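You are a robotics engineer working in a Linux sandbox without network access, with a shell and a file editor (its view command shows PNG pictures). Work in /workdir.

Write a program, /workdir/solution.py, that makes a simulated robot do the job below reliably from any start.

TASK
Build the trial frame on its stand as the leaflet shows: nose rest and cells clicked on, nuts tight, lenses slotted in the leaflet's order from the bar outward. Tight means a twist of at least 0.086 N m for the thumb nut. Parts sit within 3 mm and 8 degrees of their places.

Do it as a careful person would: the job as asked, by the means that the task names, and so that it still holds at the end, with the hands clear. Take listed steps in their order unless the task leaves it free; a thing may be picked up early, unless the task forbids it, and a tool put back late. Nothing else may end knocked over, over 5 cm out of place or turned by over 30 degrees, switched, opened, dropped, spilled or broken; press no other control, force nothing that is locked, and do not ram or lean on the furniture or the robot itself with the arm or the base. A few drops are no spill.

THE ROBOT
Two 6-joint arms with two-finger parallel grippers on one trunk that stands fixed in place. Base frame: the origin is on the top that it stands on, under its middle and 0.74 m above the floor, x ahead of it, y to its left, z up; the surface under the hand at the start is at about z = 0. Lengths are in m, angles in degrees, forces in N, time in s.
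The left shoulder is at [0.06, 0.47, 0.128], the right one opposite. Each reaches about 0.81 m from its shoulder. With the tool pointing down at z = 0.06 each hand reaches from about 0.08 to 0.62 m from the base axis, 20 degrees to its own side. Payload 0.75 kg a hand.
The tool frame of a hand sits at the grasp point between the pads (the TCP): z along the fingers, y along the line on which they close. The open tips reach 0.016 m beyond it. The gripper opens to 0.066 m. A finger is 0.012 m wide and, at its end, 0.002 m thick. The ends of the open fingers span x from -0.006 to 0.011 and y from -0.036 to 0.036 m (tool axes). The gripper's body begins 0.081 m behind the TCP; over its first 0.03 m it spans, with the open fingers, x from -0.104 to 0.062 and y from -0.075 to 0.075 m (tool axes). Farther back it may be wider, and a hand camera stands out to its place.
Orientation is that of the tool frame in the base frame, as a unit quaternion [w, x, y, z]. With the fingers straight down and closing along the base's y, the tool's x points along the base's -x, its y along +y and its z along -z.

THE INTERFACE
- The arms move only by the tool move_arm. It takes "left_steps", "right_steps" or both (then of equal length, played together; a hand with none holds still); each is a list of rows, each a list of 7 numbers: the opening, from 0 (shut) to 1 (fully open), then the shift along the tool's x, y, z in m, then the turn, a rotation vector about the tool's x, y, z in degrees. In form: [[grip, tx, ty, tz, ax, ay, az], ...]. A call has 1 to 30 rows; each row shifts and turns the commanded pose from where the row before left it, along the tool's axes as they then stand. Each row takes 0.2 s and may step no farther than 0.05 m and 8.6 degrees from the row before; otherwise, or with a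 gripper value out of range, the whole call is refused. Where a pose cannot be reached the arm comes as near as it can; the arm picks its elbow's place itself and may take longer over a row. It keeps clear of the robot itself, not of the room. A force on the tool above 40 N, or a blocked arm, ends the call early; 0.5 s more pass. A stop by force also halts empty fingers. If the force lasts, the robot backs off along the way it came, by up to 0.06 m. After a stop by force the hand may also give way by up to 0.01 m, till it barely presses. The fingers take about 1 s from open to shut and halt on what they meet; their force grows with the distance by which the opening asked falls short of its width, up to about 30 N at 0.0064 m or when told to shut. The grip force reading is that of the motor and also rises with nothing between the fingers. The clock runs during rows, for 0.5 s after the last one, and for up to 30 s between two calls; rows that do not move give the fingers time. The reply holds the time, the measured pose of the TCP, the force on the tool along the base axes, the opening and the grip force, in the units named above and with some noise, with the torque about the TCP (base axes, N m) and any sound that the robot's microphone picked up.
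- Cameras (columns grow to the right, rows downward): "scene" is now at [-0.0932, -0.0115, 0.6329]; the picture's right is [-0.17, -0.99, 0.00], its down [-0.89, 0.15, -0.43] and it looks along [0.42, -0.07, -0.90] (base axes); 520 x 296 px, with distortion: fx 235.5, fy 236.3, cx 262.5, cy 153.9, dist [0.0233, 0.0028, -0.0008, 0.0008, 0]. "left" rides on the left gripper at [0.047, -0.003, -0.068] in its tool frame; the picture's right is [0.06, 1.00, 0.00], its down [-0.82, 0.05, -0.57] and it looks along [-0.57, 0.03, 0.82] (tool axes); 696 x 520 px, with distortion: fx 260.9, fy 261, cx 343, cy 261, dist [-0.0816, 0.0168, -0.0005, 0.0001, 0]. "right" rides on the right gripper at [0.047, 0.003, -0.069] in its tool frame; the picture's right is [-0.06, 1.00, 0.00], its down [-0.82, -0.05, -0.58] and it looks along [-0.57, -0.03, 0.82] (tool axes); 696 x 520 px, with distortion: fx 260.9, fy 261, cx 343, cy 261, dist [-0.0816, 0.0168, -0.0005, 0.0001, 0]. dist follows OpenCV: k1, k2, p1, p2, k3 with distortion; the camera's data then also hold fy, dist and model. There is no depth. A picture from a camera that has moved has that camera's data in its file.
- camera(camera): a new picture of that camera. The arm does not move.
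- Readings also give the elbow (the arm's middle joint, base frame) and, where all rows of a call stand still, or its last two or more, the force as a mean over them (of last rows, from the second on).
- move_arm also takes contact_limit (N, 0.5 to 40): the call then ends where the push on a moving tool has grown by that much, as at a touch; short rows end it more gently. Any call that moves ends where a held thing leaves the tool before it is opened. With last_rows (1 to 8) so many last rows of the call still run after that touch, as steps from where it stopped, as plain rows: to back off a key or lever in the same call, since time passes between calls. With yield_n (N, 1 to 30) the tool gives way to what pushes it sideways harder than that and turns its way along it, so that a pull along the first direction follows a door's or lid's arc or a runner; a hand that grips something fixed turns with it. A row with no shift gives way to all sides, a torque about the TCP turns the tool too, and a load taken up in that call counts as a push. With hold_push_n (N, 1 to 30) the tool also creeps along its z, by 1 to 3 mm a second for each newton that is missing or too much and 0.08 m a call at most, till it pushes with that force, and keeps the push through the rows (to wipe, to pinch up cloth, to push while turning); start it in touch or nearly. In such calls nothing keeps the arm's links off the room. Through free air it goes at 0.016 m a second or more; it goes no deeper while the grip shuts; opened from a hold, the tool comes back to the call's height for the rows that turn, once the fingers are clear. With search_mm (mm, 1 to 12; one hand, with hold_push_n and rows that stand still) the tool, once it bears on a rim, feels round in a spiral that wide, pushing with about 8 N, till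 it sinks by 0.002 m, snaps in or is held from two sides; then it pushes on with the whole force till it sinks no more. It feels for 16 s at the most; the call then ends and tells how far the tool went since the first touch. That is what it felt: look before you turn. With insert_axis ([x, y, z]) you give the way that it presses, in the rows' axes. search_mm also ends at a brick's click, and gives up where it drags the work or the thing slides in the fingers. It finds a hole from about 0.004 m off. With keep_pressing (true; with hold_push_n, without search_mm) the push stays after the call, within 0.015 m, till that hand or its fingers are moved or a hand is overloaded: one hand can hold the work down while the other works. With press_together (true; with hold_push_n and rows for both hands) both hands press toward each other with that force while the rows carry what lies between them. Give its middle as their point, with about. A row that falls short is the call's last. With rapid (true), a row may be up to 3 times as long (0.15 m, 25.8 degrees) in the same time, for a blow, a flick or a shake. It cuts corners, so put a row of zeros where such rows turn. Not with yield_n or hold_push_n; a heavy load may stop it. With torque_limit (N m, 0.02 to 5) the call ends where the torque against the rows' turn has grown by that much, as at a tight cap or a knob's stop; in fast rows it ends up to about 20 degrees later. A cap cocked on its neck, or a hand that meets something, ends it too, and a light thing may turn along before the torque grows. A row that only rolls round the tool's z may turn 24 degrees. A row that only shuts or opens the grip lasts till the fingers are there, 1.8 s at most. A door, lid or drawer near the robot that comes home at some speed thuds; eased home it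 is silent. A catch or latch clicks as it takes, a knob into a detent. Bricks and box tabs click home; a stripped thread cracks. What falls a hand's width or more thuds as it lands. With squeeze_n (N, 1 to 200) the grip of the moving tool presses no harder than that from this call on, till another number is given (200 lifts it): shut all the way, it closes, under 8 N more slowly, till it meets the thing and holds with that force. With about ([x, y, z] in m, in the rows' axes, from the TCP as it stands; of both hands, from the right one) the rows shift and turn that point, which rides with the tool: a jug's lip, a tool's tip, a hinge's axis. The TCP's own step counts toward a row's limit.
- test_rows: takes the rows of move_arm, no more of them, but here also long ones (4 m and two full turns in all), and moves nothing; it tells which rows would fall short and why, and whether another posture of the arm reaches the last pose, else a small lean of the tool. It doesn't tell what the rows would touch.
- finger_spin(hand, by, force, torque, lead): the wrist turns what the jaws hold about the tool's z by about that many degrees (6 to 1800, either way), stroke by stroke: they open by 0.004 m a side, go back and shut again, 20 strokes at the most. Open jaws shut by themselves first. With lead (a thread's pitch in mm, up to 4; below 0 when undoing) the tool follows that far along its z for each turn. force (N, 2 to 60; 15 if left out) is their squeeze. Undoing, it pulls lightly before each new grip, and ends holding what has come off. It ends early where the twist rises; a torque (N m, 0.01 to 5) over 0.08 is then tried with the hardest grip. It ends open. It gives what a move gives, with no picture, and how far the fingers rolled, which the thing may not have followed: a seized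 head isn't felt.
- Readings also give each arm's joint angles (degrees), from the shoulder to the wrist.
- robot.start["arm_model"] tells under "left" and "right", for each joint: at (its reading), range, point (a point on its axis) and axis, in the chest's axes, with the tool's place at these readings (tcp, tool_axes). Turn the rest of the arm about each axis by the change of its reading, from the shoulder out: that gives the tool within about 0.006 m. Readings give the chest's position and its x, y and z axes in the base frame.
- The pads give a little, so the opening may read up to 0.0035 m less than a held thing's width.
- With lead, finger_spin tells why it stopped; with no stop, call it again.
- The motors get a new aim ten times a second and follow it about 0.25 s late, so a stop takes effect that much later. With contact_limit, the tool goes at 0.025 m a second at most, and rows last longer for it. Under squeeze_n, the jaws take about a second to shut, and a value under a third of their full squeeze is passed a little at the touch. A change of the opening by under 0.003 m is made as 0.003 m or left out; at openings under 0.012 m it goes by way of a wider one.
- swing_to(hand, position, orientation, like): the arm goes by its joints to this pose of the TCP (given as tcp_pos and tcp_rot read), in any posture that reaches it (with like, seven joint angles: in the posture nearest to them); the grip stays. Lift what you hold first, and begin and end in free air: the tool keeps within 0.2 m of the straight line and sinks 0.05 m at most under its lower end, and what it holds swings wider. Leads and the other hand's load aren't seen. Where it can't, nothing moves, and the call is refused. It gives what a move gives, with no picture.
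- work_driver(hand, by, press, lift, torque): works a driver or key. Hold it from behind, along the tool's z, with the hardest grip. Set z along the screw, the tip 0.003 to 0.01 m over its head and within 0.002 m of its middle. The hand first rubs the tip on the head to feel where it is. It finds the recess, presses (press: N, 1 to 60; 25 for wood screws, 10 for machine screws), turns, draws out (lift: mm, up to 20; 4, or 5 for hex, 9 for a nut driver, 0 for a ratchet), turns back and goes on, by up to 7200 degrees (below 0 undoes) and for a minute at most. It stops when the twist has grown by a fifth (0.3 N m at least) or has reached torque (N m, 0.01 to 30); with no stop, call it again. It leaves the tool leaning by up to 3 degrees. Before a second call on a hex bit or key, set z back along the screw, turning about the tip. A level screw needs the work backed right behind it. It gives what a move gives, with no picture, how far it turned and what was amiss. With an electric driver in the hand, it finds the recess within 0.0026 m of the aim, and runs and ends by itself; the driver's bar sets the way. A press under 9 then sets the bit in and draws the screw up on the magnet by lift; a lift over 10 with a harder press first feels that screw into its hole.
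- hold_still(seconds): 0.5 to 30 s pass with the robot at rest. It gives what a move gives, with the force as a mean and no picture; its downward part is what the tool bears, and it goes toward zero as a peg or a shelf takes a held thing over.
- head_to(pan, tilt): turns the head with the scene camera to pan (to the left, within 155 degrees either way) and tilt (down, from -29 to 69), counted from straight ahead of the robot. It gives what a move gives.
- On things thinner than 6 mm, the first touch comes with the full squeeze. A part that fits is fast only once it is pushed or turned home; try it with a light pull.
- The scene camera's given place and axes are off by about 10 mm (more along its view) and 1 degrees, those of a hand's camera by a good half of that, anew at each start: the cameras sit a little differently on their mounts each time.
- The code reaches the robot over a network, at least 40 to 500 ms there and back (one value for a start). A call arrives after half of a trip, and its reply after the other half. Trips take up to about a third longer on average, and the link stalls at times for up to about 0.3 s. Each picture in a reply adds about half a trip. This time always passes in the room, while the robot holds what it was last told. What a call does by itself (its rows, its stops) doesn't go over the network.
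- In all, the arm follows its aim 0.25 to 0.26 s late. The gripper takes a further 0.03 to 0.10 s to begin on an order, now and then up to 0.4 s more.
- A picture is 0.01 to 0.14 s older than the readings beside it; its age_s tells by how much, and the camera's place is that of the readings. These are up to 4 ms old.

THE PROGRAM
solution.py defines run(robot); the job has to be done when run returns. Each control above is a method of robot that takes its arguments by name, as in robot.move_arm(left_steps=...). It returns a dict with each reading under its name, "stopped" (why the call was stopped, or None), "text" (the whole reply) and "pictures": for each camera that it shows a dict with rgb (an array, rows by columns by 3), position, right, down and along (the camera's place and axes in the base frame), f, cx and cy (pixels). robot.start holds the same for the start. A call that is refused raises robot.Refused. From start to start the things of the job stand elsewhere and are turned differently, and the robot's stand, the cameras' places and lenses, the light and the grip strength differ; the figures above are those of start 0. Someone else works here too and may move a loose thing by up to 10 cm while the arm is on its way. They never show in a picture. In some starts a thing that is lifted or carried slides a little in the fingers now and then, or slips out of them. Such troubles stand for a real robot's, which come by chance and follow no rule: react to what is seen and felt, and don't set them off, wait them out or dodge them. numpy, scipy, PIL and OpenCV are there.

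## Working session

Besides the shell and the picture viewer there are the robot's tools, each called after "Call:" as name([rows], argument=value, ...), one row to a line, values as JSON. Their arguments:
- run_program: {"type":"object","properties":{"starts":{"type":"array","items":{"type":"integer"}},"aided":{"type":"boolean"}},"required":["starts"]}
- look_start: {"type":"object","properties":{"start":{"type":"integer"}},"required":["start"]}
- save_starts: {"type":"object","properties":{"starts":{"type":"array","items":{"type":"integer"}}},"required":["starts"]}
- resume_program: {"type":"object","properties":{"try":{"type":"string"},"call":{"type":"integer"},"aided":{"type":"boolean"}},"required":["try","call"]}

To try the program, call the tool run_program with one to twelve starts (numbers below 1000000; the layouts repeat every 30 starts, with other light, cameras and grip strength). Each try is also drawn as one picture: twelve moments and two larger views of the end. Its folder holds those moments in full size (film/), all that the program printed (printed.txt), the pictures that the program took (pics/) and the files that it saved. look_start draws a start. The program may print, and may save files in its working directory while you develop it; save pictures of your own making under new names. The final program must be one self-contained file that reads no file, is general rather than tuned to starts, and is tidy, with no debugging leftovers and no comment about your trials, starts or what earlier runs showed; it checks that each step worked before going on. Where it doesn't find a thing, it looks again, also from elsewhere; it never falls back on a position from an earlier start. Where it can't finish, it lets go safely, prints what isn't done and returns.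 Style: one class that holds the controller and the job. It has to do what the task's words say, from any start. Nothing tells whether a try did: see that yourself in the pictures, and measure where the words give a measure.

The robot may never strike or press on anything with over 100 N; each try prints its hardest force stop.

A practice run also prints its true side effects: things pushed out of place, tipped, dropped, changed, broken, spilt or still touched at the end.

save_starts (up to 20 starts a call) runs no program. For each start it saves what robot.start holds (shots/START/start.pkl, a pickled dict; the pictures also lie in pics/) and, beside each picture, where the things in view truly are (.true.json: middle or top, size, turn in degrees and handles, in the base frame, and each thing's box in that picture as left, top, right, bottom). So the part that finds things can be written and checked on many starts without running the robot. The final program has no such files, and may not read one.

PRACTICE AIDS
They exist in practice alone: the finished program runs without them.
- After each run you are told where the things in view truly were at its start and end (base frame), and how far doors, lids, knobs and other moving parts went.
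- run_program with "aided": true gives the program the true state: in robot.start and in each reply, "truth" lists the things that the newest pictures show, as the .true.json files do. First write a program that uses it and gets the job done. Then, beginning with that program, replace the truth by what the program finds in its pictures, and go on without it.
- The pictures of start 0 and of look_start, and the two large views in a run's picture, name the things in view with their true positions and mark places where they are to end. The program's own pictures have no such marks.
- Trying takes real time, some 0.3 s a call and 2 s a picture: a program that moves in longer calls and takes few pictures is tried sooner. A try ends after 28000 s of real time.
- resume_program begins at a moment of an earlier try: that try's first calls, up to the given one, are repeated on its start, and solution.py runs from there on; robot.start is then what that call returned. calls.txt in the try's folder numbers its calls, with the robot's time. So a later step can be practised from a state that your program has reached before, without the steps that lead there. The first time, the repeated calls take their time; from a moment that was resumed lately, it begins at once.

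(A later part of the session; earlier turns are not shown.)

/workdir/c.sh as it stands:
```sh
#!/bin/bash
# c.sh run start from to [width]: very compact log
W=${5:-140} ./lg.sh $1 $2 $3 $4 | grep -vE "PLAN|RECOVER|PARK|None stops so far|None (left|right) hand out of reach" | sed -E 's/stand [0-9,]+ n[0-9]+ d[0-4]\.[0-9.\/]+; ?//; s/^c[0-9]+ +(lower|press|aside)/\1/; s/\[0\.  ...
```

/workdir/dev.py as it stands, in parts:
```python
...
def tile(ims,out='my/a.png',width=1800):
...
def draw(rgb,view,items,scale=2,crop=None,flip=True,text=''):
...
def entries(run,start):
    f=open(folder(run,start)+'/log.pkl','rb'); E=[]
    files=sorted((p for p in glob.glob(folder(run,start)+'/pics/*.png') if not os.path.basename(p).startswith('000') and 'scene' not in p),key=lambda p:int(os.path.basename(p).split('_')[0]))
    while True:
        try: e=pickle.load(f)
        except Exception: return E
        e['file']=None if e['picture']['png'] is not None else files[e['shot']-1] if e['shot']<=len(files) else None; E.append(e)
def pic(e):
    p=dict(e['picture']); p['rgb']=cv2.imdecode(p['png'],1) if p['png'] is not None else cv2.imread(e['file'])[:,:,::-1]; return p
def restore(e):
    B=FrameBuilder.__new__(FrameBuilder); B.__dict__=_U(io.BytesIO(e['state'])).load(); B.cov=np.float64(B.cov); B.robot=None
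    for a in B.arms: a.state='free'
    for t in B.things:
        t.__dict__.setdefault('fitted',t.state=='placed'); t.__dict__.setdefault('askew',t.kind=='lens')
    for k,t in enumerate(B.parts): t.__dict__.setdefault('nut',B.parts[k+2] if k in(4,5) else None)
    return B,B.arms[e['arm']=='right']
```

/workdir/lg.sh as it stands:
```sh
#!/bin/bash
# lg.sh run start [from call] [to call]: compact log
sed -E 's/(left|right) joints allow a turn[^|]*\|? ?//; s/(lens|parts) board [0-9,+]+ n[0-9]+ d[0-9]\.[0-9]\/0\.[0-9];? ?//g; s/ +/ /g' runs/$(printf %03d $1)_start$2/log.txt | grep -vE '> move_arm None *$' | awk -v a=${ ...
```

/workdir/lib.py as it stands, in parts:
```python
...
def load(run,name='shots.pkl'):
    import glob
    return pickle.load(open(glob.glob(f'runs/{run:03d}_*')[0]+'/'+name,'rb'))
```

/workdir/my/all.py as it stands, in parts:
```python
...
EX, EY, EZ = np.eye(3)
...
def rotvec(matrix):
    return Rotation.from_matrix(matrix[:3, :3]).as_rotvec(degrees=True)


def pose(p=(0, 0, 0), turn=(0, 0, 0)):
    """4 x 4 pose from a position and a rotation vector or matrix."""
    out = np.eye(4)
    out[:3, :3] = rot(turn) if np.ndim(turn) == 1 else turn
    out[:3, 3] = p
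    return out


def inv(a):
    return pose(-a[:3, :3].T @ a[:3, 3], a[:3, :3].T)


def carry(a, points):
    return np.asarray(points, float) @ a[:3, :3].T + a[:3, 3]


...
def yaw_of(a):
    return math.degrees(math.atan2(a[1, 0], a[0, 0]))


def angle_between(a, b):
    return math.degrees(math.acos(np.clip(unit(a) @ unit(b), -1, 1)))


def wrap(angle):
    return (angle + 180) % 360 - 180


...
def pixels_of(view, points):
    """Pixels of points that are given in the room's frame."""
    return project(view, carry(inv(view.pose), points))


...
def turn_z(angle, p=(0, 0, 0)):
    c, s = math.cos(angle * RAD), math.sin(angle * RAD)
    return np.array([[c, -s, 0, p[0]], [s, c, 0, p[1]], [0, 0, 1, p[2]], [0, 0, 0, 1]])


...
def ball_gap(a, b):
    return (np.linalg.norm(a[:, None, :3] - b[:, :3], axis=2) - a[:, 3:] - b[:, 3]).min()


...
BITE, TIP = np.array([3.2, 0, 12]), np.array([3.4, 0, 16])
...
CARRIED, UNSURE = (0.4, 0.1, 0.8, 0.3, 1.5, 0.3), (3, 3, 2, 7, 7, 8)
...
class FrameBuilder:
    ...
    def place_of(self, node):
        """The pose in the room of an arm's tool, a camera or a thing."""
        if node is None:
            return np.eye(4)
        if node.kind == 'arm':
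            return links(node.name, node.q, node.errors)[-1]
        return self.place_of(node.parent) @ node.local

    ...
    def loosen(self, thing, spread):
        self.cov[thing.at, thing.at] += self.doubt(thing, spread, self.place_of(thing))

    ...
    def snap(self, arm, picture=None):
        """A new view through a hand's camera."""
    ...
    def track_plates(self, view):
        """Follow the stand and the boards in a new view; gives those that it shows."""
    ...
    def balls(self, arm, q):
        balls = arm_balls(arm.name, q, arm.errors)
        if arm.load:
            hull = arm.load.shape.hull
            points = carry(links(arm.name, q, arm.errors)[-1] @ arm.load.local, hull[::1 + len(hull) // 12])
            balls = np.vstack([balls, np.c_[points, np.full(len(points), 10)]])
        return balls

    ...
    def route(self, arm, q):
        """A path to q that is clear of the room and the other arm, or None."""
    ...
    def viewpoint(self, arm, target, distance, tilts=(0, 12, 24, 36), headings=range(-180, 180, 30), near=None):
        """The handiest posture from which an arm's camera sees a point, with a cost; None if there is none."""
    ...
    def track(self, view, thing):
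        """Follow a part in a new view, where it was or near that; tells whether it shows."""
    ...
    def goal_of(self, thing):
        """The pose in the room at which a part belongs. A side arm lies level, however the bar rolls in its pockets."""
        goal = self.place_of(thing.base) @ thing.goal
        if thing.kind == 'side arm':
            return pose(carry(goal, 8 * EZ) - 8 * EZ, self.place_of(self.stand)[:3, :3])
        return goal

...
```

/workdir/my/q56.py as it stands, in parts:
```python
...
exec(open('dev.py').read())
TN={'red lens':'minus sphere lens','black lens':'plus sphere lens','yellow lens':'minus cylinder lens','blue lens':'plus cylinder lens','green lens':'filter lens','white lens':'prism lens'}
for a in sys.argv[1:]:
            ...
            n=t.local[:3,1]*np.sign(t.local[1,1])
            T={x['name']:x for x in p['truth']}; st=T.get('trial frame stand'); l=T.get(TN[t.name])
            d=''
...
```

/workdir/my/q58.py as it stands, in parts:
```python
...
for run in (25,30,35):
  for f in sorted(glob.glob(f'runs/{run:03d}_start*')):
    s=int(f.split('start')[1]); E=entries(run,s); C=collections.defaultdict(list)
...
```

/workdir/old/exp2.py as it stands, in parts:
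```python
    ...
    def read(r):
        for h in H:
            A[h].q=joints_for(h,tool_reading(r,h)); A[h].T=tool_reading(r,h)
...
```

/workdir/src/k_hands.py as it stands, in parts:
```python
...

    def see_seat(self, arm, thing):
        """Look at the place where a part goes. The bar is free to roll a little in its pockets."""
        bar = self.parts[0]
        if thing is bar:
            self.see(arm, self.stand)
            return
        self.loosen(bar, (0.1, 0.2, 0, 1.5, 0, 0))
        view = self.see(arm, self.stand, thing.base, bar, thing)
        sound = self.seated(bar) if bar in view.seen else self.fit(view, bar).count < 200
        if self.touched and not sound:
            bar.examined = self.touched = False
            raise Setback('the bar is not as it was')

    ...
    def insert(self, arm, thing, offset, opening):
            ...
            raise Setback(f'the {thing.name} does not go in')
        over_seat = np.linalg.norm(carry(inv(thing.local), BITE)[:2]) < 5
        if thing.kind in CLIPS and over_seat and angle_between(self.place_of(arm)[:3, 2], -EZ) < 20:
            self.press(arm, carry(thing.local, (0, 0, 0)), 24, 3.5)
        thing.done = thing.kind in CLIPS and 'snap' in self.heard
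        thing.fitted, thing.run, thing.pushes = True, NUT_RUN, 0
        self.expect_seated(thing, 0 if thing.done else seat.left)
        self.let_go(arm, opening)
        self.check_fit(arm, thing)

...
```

```bash
cd /workdir && BOX=200,100,500,400 Z=1.7 python v.py 35 95 146 147 148 | sed -E 's/(side arm|nut|nose rest)[^;]*;//g' | cut -c1-420; cp my/a.png my/b.png; BOX=200,100,500,400 Z=1.7 python v.py 35 118 137 138 139 | sed -E 's/(side arm|nut|nose rest)[^;]*;//g' | cut -c1-400; python -c "
import cv2,numpy as np
cv2.imwrite('my/a.png',np.vstack([cv2.imread('my/b.png'),cv2.imread('my/a.png')]))"; ./c.sh 35 95 858 879 130 | cut -c1-250; ./c.sh 35 118 815 835 130 | cut -c1-250
```

```text
146 bar [0 1 0] y0 t0;   red lens [-30 -12 -36] y0 t7; black lens [ 34 -13 -36] y0 t8; yellow lens [-31 -19 -36] y0 t2; blue lens [ 33 -18 -36] y0 t1; green lens [-37 -32  -9] y-1 t6;  cell [-32   0   0] y0 t0;  cell [32  0  0] y0 t0; nut [-70   1   4] y-147 t0
147 bar [ 0 -1  0] y0 t5;   red lens [-31 -12 -37] y1 t10; black lens [ 33 -12 -37] y1 t9; yellow lens [-32 -19 -37] y0 t7; blue lens [ 31 -19 -37] y0 t7; green lens [-35 -25 -25] y-1 t7;  cell [-32   1   0] y0 t5;  cell [32  1  0] y0 t5; nut [-71  -2   4] y-147 t5
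148 bar [-1 -2  0] y0 t19;   red lens [-31  -7 -38] y2 t20; black lens [ 33  -7 -38] y3 t20; yellow lens [-31 -13 -40] y1 t18; blue lens [ 31 -14 -40] y-1 t19; green lens [-35 -25 -24] y-1 t9;  cell [-33   7  -2] y0 t19;  cell [31  6 -2] y0 t19; nut [-70  -6   4] y-148 t19
137 bar [-1  0  0] y0 t0;   red lens [-31 -12 -36] y0 t5; black lens [ 30 -12 -36] y0 t3; yellow lens [-35 -27 -18] y0 t6;  cell [32  0  0] y0 t0;  cell [-33   1   0] y0 t0; nut [69  0  4] y-13 t0
138 bar [-1 -2  0] y0 t9;   red lens [-31 -10 -37] y1 t11; black lens [ 30 -11 -37] y-1 t12; yellow lens [-36 -20 -24] y0 t6;  cell [31  2  0] y0 t9;  cell [-33   3   0] y0 t9; nut [69 -3  4] y-12 t9
139 bar [-1 -4  1] y0 t23;   red lens [-31  -5 -38] y3 t24; black lens [ 30  -6 -38] y-2 t26; yellow lens [-36 -17 -23] y-2 t10;  cell [31  8 -2] y0 t23;  cell [-33   8  -2] y0 t23; nut [69 -8  4] y-12 t23
c859 #143 R green lens 80 n131 d0.9/0.3
aside [0.2]; lower -0.33 -0.08 [0.7 0. 3.6] [-0.6 -0.3]; c867 opening 1.60
c869 #144 R green lens 65,65 n72 d0.4/0.1
c869 INSERT right green lens [ 0. 0. 10. 0. 0.] 16.70
c872 #145 R green lens 66,65 n71 d0.2/2.1; left cell 50,51 n306 d0.7/0.3; bar 52,57 n128 d0.5/0.4
c874 #146 R green lens 69,67 n69 d0.1/0.9; left cell 56,57 n285 d0.5/0.1
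c819 #133 R yellow lens 72 n97 d0.4/0.7
c821 #134 R yellow lens 68,69 n114 d0.5/0.4
aside [0.4]; lower -0.72 -0.50 [-0.1 0.8 3.8] [ 0.1 -0.7]; c829 opening 1.80
c831 #135 R yellow lens 59,56 n35 d0.4/0.4
c831 INSERT right yellow lens [ 0. 0. 10. 0. 0.] 16.70
c834 #136 R yellow lens 39,41 n34 d0.2/0.2; left cell 46,53 n97 d0.6/0.3; bar 46,52 n58 d0.7/0.3
```

View /workdir/my/a.png

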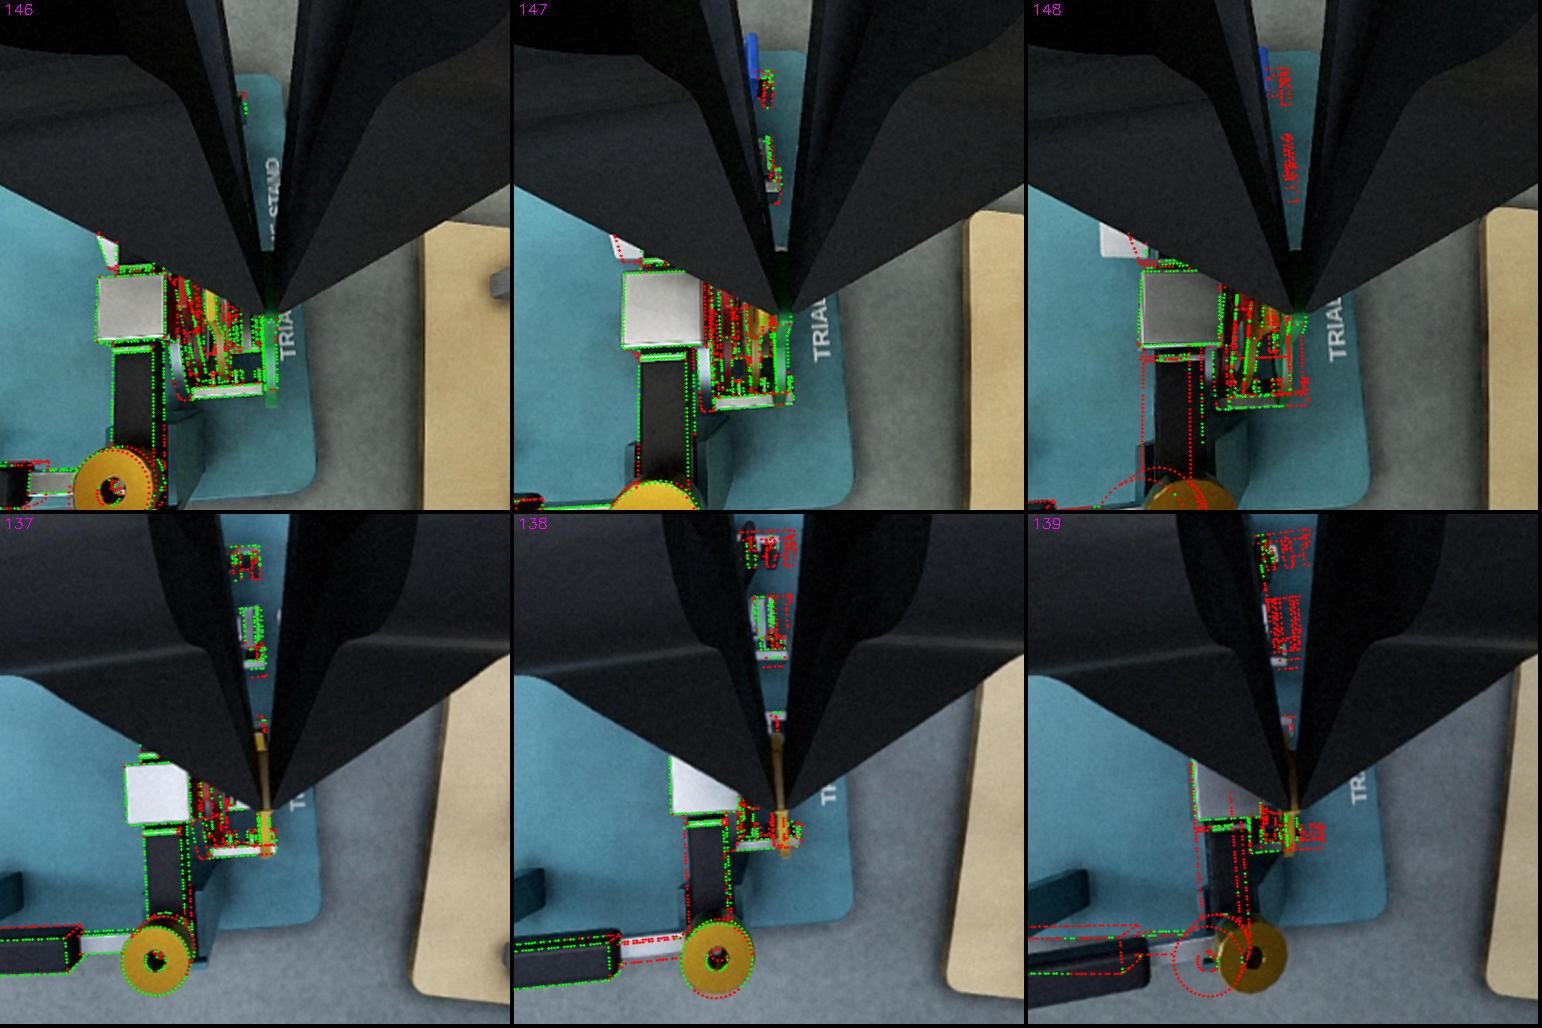

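```bash
cd /workdir && cat > my/q59.py <<'E'
# lens in the hand: believed minus true middle (x, z), relative to the stand, after each look of an insertion
exec(open('dev.py').read())
TN={'red lens':'minus sphere lens','black lens':'plus sphere lens','yellow lens':'minus cylinder lens','blue lens':'plus cylinder lens','green lens':'filter lens','white lens':'prism lens'}
R=[]
for run in (30,35):
  for f in sorted(glob.glob(f'runs/{run:03d}_start*')):
    s=int(f.split('start')[1]); E=entries(run,s); last=None
    for p,e in zip(E,E[1:]):
        if 'insert' in p['where'] and 'check_fit' not in p['where']:
            B,arm=restore(p); t=arm.load
            if not t or t.kind!='lens': continue
            T={x['name']:x for x in p['truth']}; st=T.get('trial frame stand'); l=T.get(TN[t.name])
            if not(st and l): continue
            S=turn_z(st['yaw'],np.array(st['centre'])*(1000,1000,0)); c=carry(inv(S),np.array(l['centre'])*1000)
            k=B.things.index(t); before=carry(inv(B.place_of(B.stand))@B.place_of(t),t.shape.middle)-c
            pinch=carry(inv(t.local),BITE); tip=(inv(B.place_of(B.stand))@B.place_of(arm))
            R.append((run,s,t.name[:3],p['shot'],'see_seat' in p['where'],before,pinch,l['tilt'],rotvec(inv(B.goal_of(t))@B.place_of(t))[1],angle_between(tip[:3,2],-EZ),c))
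pickle.dump(R,open('my/q59.pkl','wb'))
for first in (True,False):
    X=np.array([r[5] for r in R if r[4]==first]); print(first,len(X),'x',np.percentile(X[:,0],[1,5,50,95,99]),'z',np.percentile(X[:,2],[1,5,25,50,75,95,99]))
for r in R:
    if not r[4] and (abs(r[5][0])>3 or r[5][2]>4.5): print(*r[:4],r[5].round(0),'pinch',r[6].round(1),'tilt',r[7],f'roll {r[8]:.0f} lean {r[9]:.0f}')
E
python my/q59.py
```

```text
True 152 x [-10.61  -1.67  -0.03   1.07   2.42] z [-0.19  0.1   0.89  1.45  2.32  6.53  8.3 ]
False 369 x [-18.17  -2.35  -0.14   1.29   2.51] z [-1.07 -0.38  0.6   1.23  2.13  6.11  7.3 ]
30 62 gre 146 [-0.  0.  5.] pinch [-0.2 -0.4 37. ] tilt 1 roll 1 lean 0
30 62 gre 147 [-0.  0.  5.] pinch [ 0.3 -0.3 37.2] tilt 0 roll 0 lean 1
30 66 yel 145 [-1.  0.  7.] pinch [ 0.1 -0.2 37.3] tilt 1 roll -0 lean 0
30 66 yel 146 [-2. -0.  6.] pinch [ 0.2 -0.2 37.2] tilt 1 roll 0 lean 0
30 66 yel 147 [-2. -0.  7.] pinch [ 0.2 -0.1 37.3] tilt 1 roll -0 lean 0
30 66 blu 153 [ 0. -0.  5.] pinch [-0.5  0.1 38.1] tilt 0 roll 0 lean 0
30 66 blu 154 [1. 1. 5.] pinch [-0.6  0.1 37.9] tilt 0 roll -0 lean 0
30 66 whi 168 [-0.  0.  6.] pinch [ 0.3 -0.3 36.9] tilt 1 roll 0 lean 1
30 66 whi 169 [-1. -0.  6.] pinch [ 1.  -0.2 36.7] tilt 0 roll 0 lean 0
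30 66 whi 170 [-1.  1.  6.] pinch [ 1.3 -0.2 36.7] tilt 1 roll 0 lean 1
30 69 red 172 [ 1. -0.  5.] pinch [-1.3  0.2 38.3] tilt 2 roll -0 lean 2
30 69 red 177 [-1. -1.  5.] pinch [ 0.  -0.1 38.3] tilt 1 roll -0 lean 2
30 69 red 180 [-1. -1.  5.] pinch [ 0.5 -0.2 37.9] tilt 0 roll -0 lean 1
30 79 red 159 [-1.  0.  7.] pinch [-0.7 -0.  37.4] tilt 2 roll -0 lean 1
30 79 red 160 [-1.  0.  6.] pinch [-0.8 -0.  37.9] tilt 2 roll 0 lean 1
30 89 gre 139 [-1. -0.  5.] pinch [ 0.2 -0.3 37. ] tilt 0 roll 0 lean 0
30 89 gre 140 [-0.  0.  6.] pinch [ 0.5 -0.4 37.2] tilt 1 roll -0 lean 1
35 100 yel 140 [1. 1. 7.] pinch [-2.1  0.2 37.6] tilt 2 roll -0 lean 1
35 100 yel 141 [ 1. -0.  6.] pinch [-2.4  0.2 37.6] tilt 1 roll 0 lean 1
35 100 yel 142 [ 1. -0.  7.] pinch [-1.8  0.1 38. ] tilt 1 roll 0 lean 0
35 100 whi 172 [-0.  0.  5.] pinch [ 4.   0.  36.9] tilt 1 roll 1 lean 3
35 100 whi 173 [-0. -0.  6.] pinch [ 4.   0.  36.8] tilt 1 roll 0 lean 3
35 100 whi 174 [ 0. -0.  5.] pinch [ 4.1  0.  36.5] tilt 2 roll 0 lean 3
35 100 whi 176 [-0.  1.  6.] pinch [ 3.2  0.5 36.4] tilt 4 roll -0 lean 1
35 100 whi 177 [ 0. -0.  6.] pinch [ 3.3  0.4 36.1] tilt 3 roll 0 lean 2
35 103 blu 203 [-4. -1.  1.] pinch [ 1.3 -0.2 36. ] tilt 5 roll -0 lean 29
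35 103 blu 204 [-4.  0.  2.] pinch [ 2.1 -0.4 35.8] tilt 3 roll 0 lean 27
35 103 blu 205 [-5. -1.  2.] pinch [ 2.3 -0.4 35.6] tilt 4 roll 0 lean 27
35 103 whi 227 [-3. -1. -1.] pinch [ 4.   0.1 40.3] tilt 4 roll -0 lean 63
35 103 whi 230 [-4.  0. -2.] pinch [ 4.7  0.1 41. ] tilt 3 roll 0 lean 63
35 103 whi 231 [-4. -0.  1.] pinch [ 4.5  0.  41. ] tilt 1 roll -0 lean 62
35 118 bla 130 [-1. -0.  6.] pinch [ 1.6 -0.4 37. ] tilt 1 roll 0 lean 2
35 118 bla 131 [-1.  0.  7.] pinch [ 1.4 -0.3 36.8] tilt 0 roll -1 lean 1
35 118 yel 137 [5. 1. 7.] pinch [-0.1 -0.3 37.2] tilt 6 roll -0 lean 31
35 118 yel 138 [4. 1. 8.] pinch [-0.1 -0.3 37.1] tilt 6 roll -0 lean 31
35 118 yel 139 [ 4. -2.  7.] pinch [-0.1 -0.3 37.1] tilt 10 roll 0 lean 32
35 119 red 116 [ 1. -1.  6.] pinch [-1.3  0.1 37.3] tilt 0 roll -0 lean 0
35 119 red 117 [ 1. -0.  6.] pinch [-1.7  0.1 37.2] tilt 1 roll -0 lean 1
35 82 gre 157 [-0.  0.  6.] pinch [-1.   0.1 37.7] tilt 1 roll -0 lean 1
35 82 gre 158 [ 1. -0.  5.] pinch [-1.2  0.1 37.7] tilt 1 roll -0 lean 1
35 82 gre 159 [0. 0. 5.] pinch [-1.1  0.  38. ] tilt 1 roll 0 lean 1
35 84 gre 154 [-18.  -2.   1.] pinch [-0.3  0.7 38.1] tilt 38 roll 0 lean 2
35 84 gre 155 [-18.  -3.   1.] pinch [ 0.5  0.8 38.3] tilt 38 roll -0 lean 1
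35 84 gre 156 [-18.  -3.   1.] pinch [ 1.1  0.7 38.4] tilt 37 roll -0 lean 1
35 84 gre 158 [-20.  -2.   1.] pinch [ 2.2  0.7 38.3] tilt 38 roll -0 lean 3
35 84 gre 159 [-20.  -4.   1.] pinch [ 3.   0.7 38.3] tilt 38 roll -0 lean 4
35 84 gre 160 [-21.  -4.   0.] pinch [ 3.3  0.7 38.4] tilt 40 roll 0 lean 6
35 95 blu 139 [-0.  1.  7.] pinch [ 0.6 -0.3 37. ] tilt 0 roll 0 lean 1
35 95 blu 140 [-2. -1.  7.] pinch [ 0.7 -0.4 37.4] tilt 0 roll 0 lean 1
35 95 gre 146 [2. 1. 8.] pinch [ 1.2 -0.3 36.6] tilt 6 roll 0 lean 17
35 95 gre 147 [ 3. -1.  8.] pinch [ 1.5 -0.3 36.6] tilt 7 roll 0 lean 18
35 95 gre 148 [ 2. -2.  6.] pinch [ 2.  -0.4 38.5] tilt 9 roll 0 lean 18
```

```bash
cd /workdir && python - <<'E'
import pickle,numpy as np,itertools
R=pickle.load(open('my/q59.pkl','rb'))
n=0
for k,g in itertools.groupby(R,key=lambda r:r[:3]):
    g=list(g); n+=1
    if max(r[5][2] for r in g)>4: print(k,' '.join(('|' if r[4] else '')+f'{r[5][2]:.0f}' for r in g),end=';  ')
print(n)
E
cat > my/q60.py <<'E'
# can the other hand look at the face of a lens that hovers over the frame?
exec(open('dev.py').read())
for run in (30,35):
  for f in sorted(glob.glob(f'runs/{run:03d}_start*')):
    s=int(f.split('start')[1]); E=entries(run,s); o=[]
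    for p in E:
        if 'insert' in p['where'] and 'see_seat' in p['where']:
            B,arm=restore(p); t=arm.load
            if not t or t.kind!='lens' or len(o)>1: continue
            other=B.other(arm); place=B.place_of(t); best=None
            for off in (20,35,5,50):
                hs=[yaw_of(place)+a+b for a in (90,-90) for b in (off,-off)]
                for h in hs:
                    f=B.viewpoint(other,place[:3,3],220,tilts=(55,65,45),headings=[h])
                    if f:
                        g=ball_gap(B.balls(other,f[1]),B.balls(arm,arm.q))
                        if g>25 and B.route(other,f[1]): best=(off,round(wrap(h)),round(g)); break
                if best: break
            o.append(f'{arm.name[0]} {best}')
    print(run,s,place[:3,3].round(),round(yaw_of(place)),' '.join(o))
E
python my/q60.py
```

```text
(30, 61, 'bla') |4 4 4;  (30, 61, 'gre') |4 3 3 3;  (30, 62, 'gre') |5 5 5;  (30, 66, 'yel') |7 7 6 7;  (30, 66, 'blu') |5 5 5;  (30, 66, 'whi') |6 6 6 6;  (30, 69, 'red') |5 5 4 4 |4 4 5 |5 4 5;  (30, 79, 'red') |8 7 6;  (30, 89, 'gre') |7 5 6;  (35, 100, 'yel') |2 7 6 7;  (35, 100, 'whi') |2 5 6 5 |7 6 6;  (35, 118, 'bla') |6 6 7;  (35, 118, 'yel') |7 7 8 7 |1 1 1;  (35, 118, 'whi') |8 1 3 4;  (35, 119, 'red') |7 6 6;  (35, 80, 'blu') |1 4 4 3;  (35, 81, 'whi') |5 4 4;  (35, 82, 'gre') |6 6 5 5;  (35, 95, 'blu') |9 7 7;  (35, 95, 'gre') |9 8 8 6 |2 -0 -0 -0;  141
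30 61 [266. -83. 125.] -12 r None r (35, -137, 27)
30 62 [406.  39. 128.] 77 r None r (35, -48, 34)
30 63 [401.  39. 124.] 74 r None r (35, -51, 35)
30 64 [194.  55. 124.] -158 r (35, -103, 30) r None
30 66 [230. -19. 129.] 155 r None r None
30 69 [252.  21. 128.] -174 r None r None
30 79 [368. -16. 128.] 5 r None r (50, -35, 26)
30 85 [ 289. -128.  127.] -22 r None r None
30 86 [336. -59. 132.] -3 r None r (35, -128, 41)
30 87 [307.  61. 121.] -177 r (20, -108, 35) r (35, -122, 29)
30 88 [290.  58. 127.] -169 r (20, -99, 30) r (35, -114, 28)
30 89 [231.  31. 124.] 174 r None r None
35 100 [315.  -0. 130.] 84 r None r None
35 103 [280.  87. 129.] 171 r (20, -119, 47) l (50, 31, 34)
35 118 [289.  58. 127.] -168 r (20, -98, 31) r (50, -128, 30)
35 119 [233.  27. 127.] 175 r None r None
35 77 [176.  11. 134.] -104 r None r None
35 80 [282. -23. 134.] -92 r None r (50, -132, 26)
35 81 [233. -68. 129.] -93 r None r None
35 82 [261. -27. 135.] -88 r None r None
35 84 [322. -33. 129.] -29 r None r None
35 90 [336. -27. 126.] 15 r None r None
35 95 [216.  64. 126.] -172 r (35, -117, 35) r (35, -117, 27)
35 97 [264. -20. 137.] -90 r None r None
```

```bash
cd /workdir && cat > my/q61.py <<'E'
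# zoomed strips of the held lens; marks: far top corner of the tab, near tab root, ring tangent for slides 0 (cyan) and 6 (magenta)
exec(open('dev.py').read())
ims=[]
for a in sys.argv[1:]:
    run,s,*shots=map(int,a.split(':')); E={e['shot']:e for e in entries(run,s)}
    for sh in shots:
        e=E[sh]; B,arm=restore(e); t=arm.load; P=pic(e); v=B.snap(arm,P); Z=4
        rgb=np.uint8(255*(P['rgb']/255.)**0.6)
        im=draw(rgb,v,[],Z,flip=False)
        c=pixels_of(v,carry(B.place_of(arm),[(3.2,0,16)]))[0].astype(int)
        for slide,col,dx in (0,(255,255,0),-9),(6,(255,0,255),9):
            place=B.place_of(arm)@pose((0,0,slide))@t.local; eye=(inv(place)@v.pose)[:3,3]; sx=np.sign(eye[0])
            d=np.hypot(eye[0],eye[2]); a0=math.atan2(eye[2],eye[0]); a1=a0-sx*math.acos(18.85/d)
            pts=[(-6.7*sx,0,40.6),(6.7*sx,0,40.6),(6.7*sx,0,17.6),(18.85*math.cos(a1),0,18.85*math.sin(a1))]
            for p in pixels_of(v,carry(place,pts)): cv2.line(im,tuple(((p+(dx-3,0)+.5)*Z).astype(int)),tuple(((p+(dx+3,0)+.5)*Z).astype(int)),col,1)
        im=np.ascontiguousarray(im[(c[1]-75)*Z:(c[1]+50)*Z,(c[0]-16)*Z:(c[0]+16)*Z][::-1,::-1]); cv2.putText(im,f'{s}#{sh}',(3,14),0,0.45,(0,255,255),1); ims.append(im)
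tile(ims,width=1600)
E
python my/q61.py 35:100:138:139:140:141:171:172 35:118:129:130:135:136:137:138 35:95:137:138:139:144:145:146 35:80:158:159:160 30:66:152:153 35:119:116
```

```text
Traceback (most recent call last):
  File "/workdir/my/q61.py", line 12, in <module>
    place=B.place_of(arm)@pose((0,0,slide))@t.local; eye=(inv(place)@v.pose)[:3,3]; sx=np.sign(eye[0])
                                            ^^^^^^^
AttributeError: 'NoneType' object has no attribute 'local'
```

View /workdir/my/a.png

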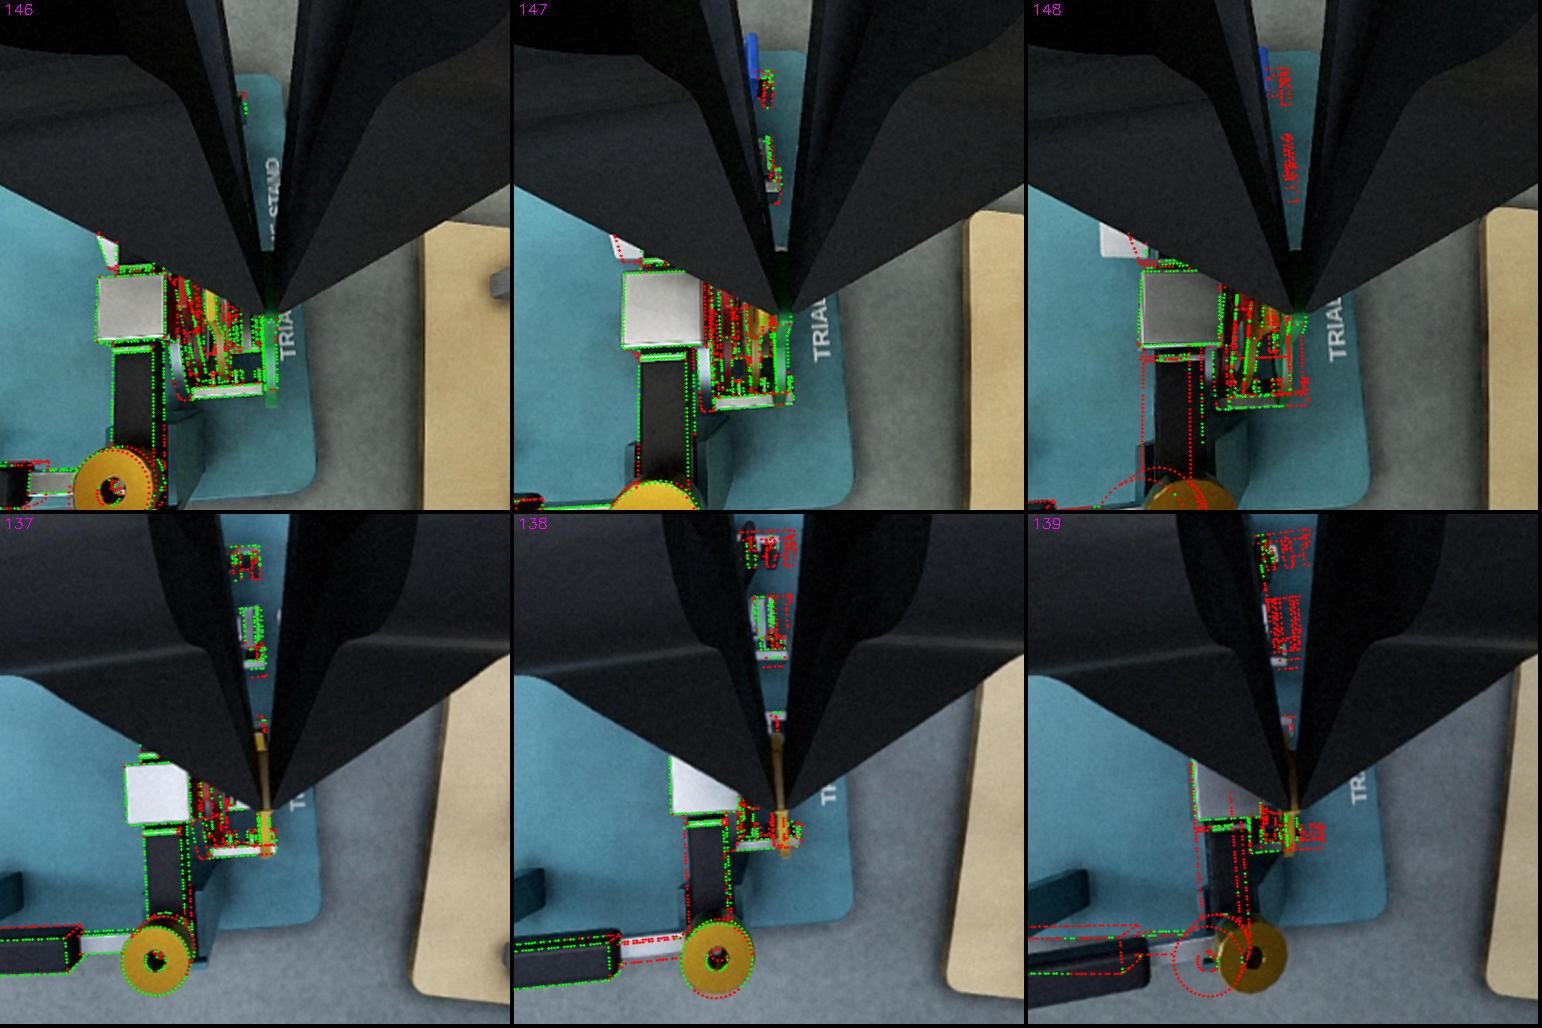

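```bash
cd /workdir && sed -i 's/        rgb=np.uint8/        if not t: continue\n        rgb=np.uint8/' my/q61.py && python my/q61.py 35:100:138:139:140:141:171:172 35:118:129:130:135:136:137:138 35:95:137:138:139:144:145:146 35:80:158:159:160 30:66:152:153 35:119:116
```

```text
(no output)
```

View /workdir/my/a.png

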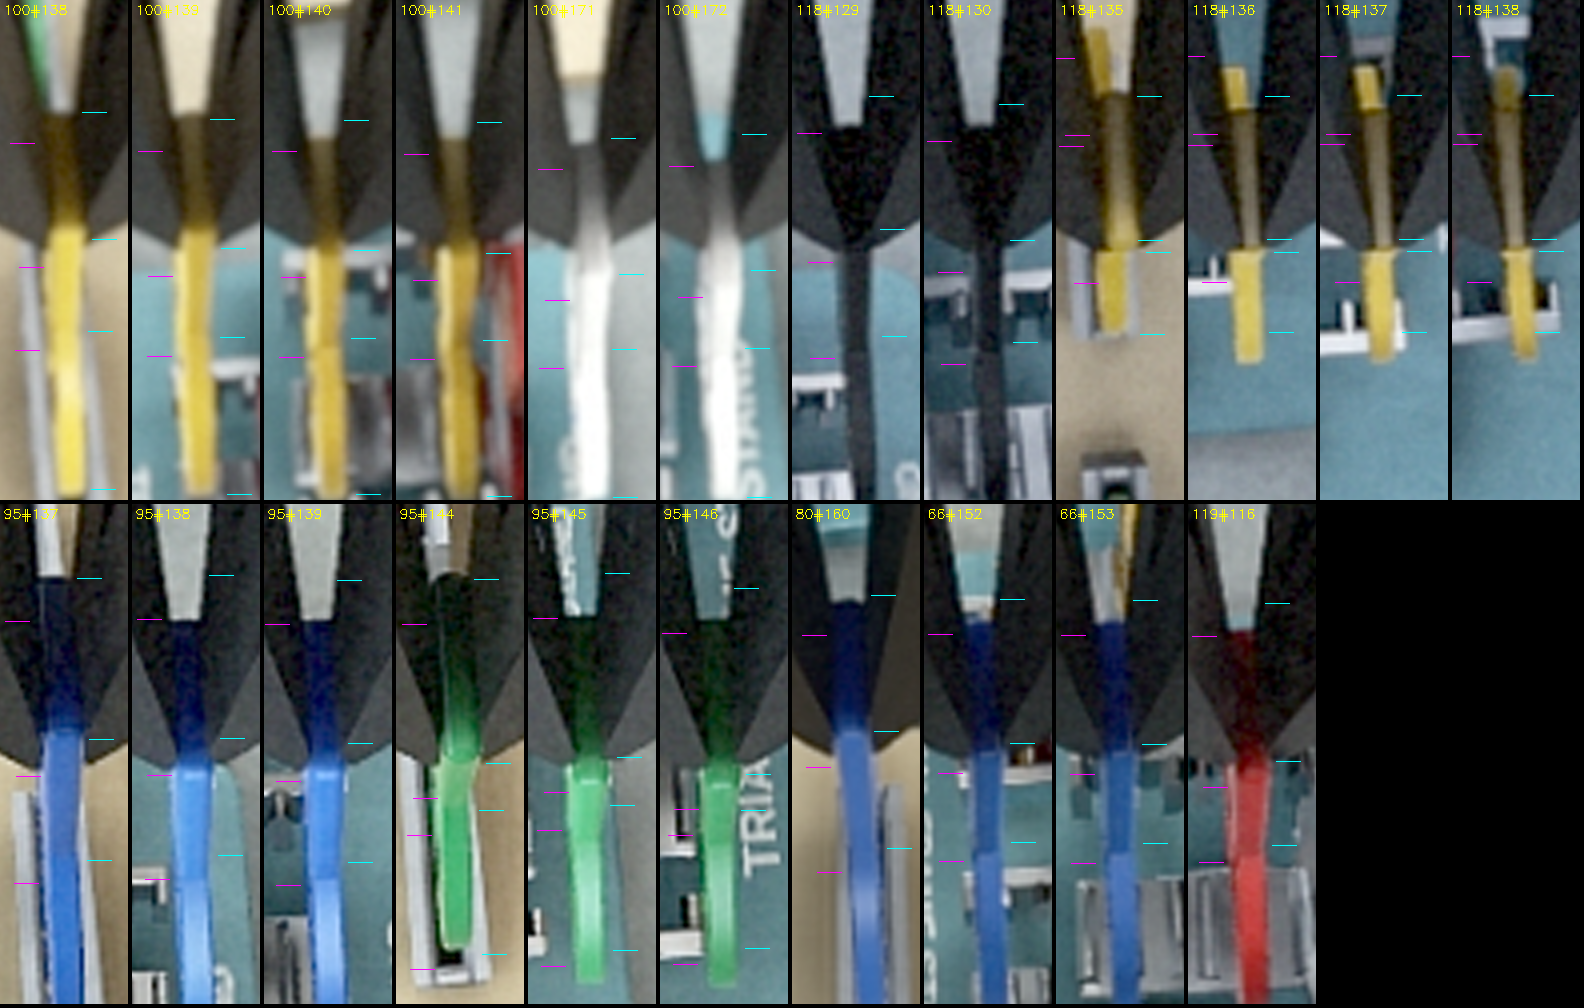

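```bash
cd /workdir && cat > my/q62.py <<'E'
# collect the held-lens looks into one small file
exec(open('dev.py').read())
TN={'red lens':'minus sphere lens','black lens':'plus sphere lens','yellow lens':'minus cylinder lens','blue lens':'plus cylinder lens','green lens':'filter lens','white lens':'prism lens'}
out=[]
for run in (30,35):
  for f in sorted(glob.glob(f'runs/{run:03d}_start*')):
    s=int(f.split('start')[1]); E=entries(run,s); seq=None
    for p in E:
        B,arm=restore(p); t=arm.load
        if not t or t.kind!='lens' or not('insert' in p['where'] or 'pick' in p['where'] or 'hand_over' in p['where']): seq=None; continue
        if abs(t.width-2.7)>.1: seq=None; continue
        if seq is None or 'insert' not in p['where']: seq=[]; out.append((run,s,t.name,seq))
        T={x['name']:x for x in p['truth']}; st=T.get('trial frame stand'); l=T.get(TN[t.name]); P=pic(p); true=None
        v=B.snap(arm,P)
        if st and l and 'insert' in p['where']:
            B.track_plates(v); S=turn_z(st['yaw'],np.array(st['centre'])*(1000,1000,0)); true=carry(inv(S),np.array(l['centre'])*1000),l['tilt']
        seq.append(dict(shot=p['shot'],first='see_seat' in p['where'],true=true,tool=inv(B.place_of(B.stand))@B.place_of(arm),local=t.local,cov=B.cov[t.at,t.at]))
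pickle.dump([o for o in out if len(o[3])>1],open('my/q62.pkl','wb')); print(len(out))
E
time python my/q62.py
cat > my/q63.py <<'E'
# replay the held-lens tracking; errors of the ring's centre in x and of the middle in z
exec(open('dev.py').read())
if os.path.exists('my/try63.py') and os.environ.get('TRY'): exec(open('my/try63.py').read())
D=pickle.load(open('my/q62.pkl','rb')); part=int(sys.argv[1]); R=[]
for (run,s),g in itertools.groupby(D,key=lambda d:d[:2]):
    if s%2!=part: continue
    E={e['shot']:e for e in entries(run,s)}
    for _,_,name,seq in g:
        local,cov=seq[0]['local'],seq[0]['cov']; errs=[]
        for q in seq:
            B,arm=restore(E[q['shot']]); t=arm.load; B.cov[t.at]=0; B.cov[:,t.at]=0; t.local=local; B.cov[t.at,t.at]=cov
            if q['first']: B.loosen(t,CARRIED)
            v=B.snap(arm,pic(E[q['shot']])); B.track(v,t); local,cov=t.local,B.cov[t.at,t.at].copy()
            if q['true'] is not None:
                e=carry(q['tool']@local,t.shape.middle)-q['true'][0]; errs.append(e); R.append((run,s,name,q['shot'],e,angle_between(q['tool'][:3,2],-EZ)))
pickle.dump(R,open(f'my/q63_{part}.pkl','wb'))
E
cat > my/q64.py <<'E'
import pickle,numpy as np,itertools
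np.set_printoptions(precision=1,suppress=True,linewidth=200)
R=sum((pickle.load(open(f'my/q63_{k}.pkl','rb')) for k in (0,1)),[]); R=[r for r in R if abs(r[4][0])<10]
X=np.array([r[4] for r in R]); print(len(X),'x',np.percentile(X[:,0],[1,5,25,50,75,95,99]),'z',np.percentile(X[:,2],[1,5,25,50,75,95,99]))
for k,g in itertools.groupby(R,key=lambda r:r[:3]):
    g=list(g)
    if max(abs(r[4][2]-1) for r in g)>3 or max(abs(r[4][0]) for r in g)>2.5: print(f'{k[0]}:{k[1]}',k[2][:3],f'#{g[0][3]} lean{g[-1][5]:.0f}',' '.join(f'{r[4][0]:.0f}/{r[4][2]:.0f}' for r in g),end=';  ')
E
(python my/q63.py 0 & python my/q63.py 1; wait); python my/q64.py
```

```text
162
512 x [-4.2 -1.6 -0.6 -0.   0.5  1.3  2.7] z [-1.3 -0.2  0.8  1.4  2.2  5.9  7.2]
30:62 gre #145 lean1 -1/5 -1/4 -1/4;  30:66 yel #144 lean0 -1/7 -2/7 -2/6 -2/7;  30:66 blu #152 lean0 0/5 1/5 1/5;  30:66 whi #167 lean1 -1/6 -1/6 -2/6 -2/6;  35:100 yel #139 lean0 1/2 1/7 1/6 2/6;  35:100 whi #171 lean2 1/2 0/5 -0/6 -0/5 -1/5 -1/6 -0/5;  35:118 bla #129 lean1 -1/6 -1/7 -2/7;  35:118 yel #136 lean46 5/7 4/7 3/8 4/7 0/1 1/1 0/1;  35:118 whi #181 lean16 1/5 -0/3 0/3 -0/4;  35:82 gre #156 lean1 1/6 0/6 0/5 1/5;  35:84 red #122 lean3 1/2 0/1 -0/-0 0/-2;  35:90 whi #166 lean3 -1/3 -2/3 -1/4;  30:61 bla #167 lean1 1/4 1/4 -0/4;  30:61 gre #188 lean1 1/5 2/3 2/2 1/2;  30:69 red #171 lean1 -0/5 -0/5 -0/4 0/4 0/5 -1/4 -1/4 0/4 -1/4 -1/4;  30:79 red #158 lean1 -0/7 -1/7 -1/6;  30:89 gre #138 lean1 -1/6 -1/5 -1/6;  35:103 blu #202 lean27 -4/1 -4/1 -4/2 -5/2;  35:103 whi #218 lean62 -1/1 -1/0 -1/1 -2/-0 -4/-1 -3/-1 -5/-1 -4/-2 -4/-0;  35:119 red #115 lean1 1/7 1/6 1/7;  35:77 bla #153 lean5 3/1 2/-0 3/-1;  35:77 yel #160 lean3 -1/1 -0/1 -0/1 -4/1 -3/-0 -3/-1 -2/-1;  35:81 whi #182 lean30 -1/4 -1/4 -1/4;  35:95 blu #138 lean1 -1/8 -1/7 -2/6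;  35:95 gre #145 lean15 3/8 3/8 2/7 2/6 -0/1 0/-0 -1/-0 -0/-0;  
real	1m57.902s
user	2m6.276s
sys	0m1.925s
```

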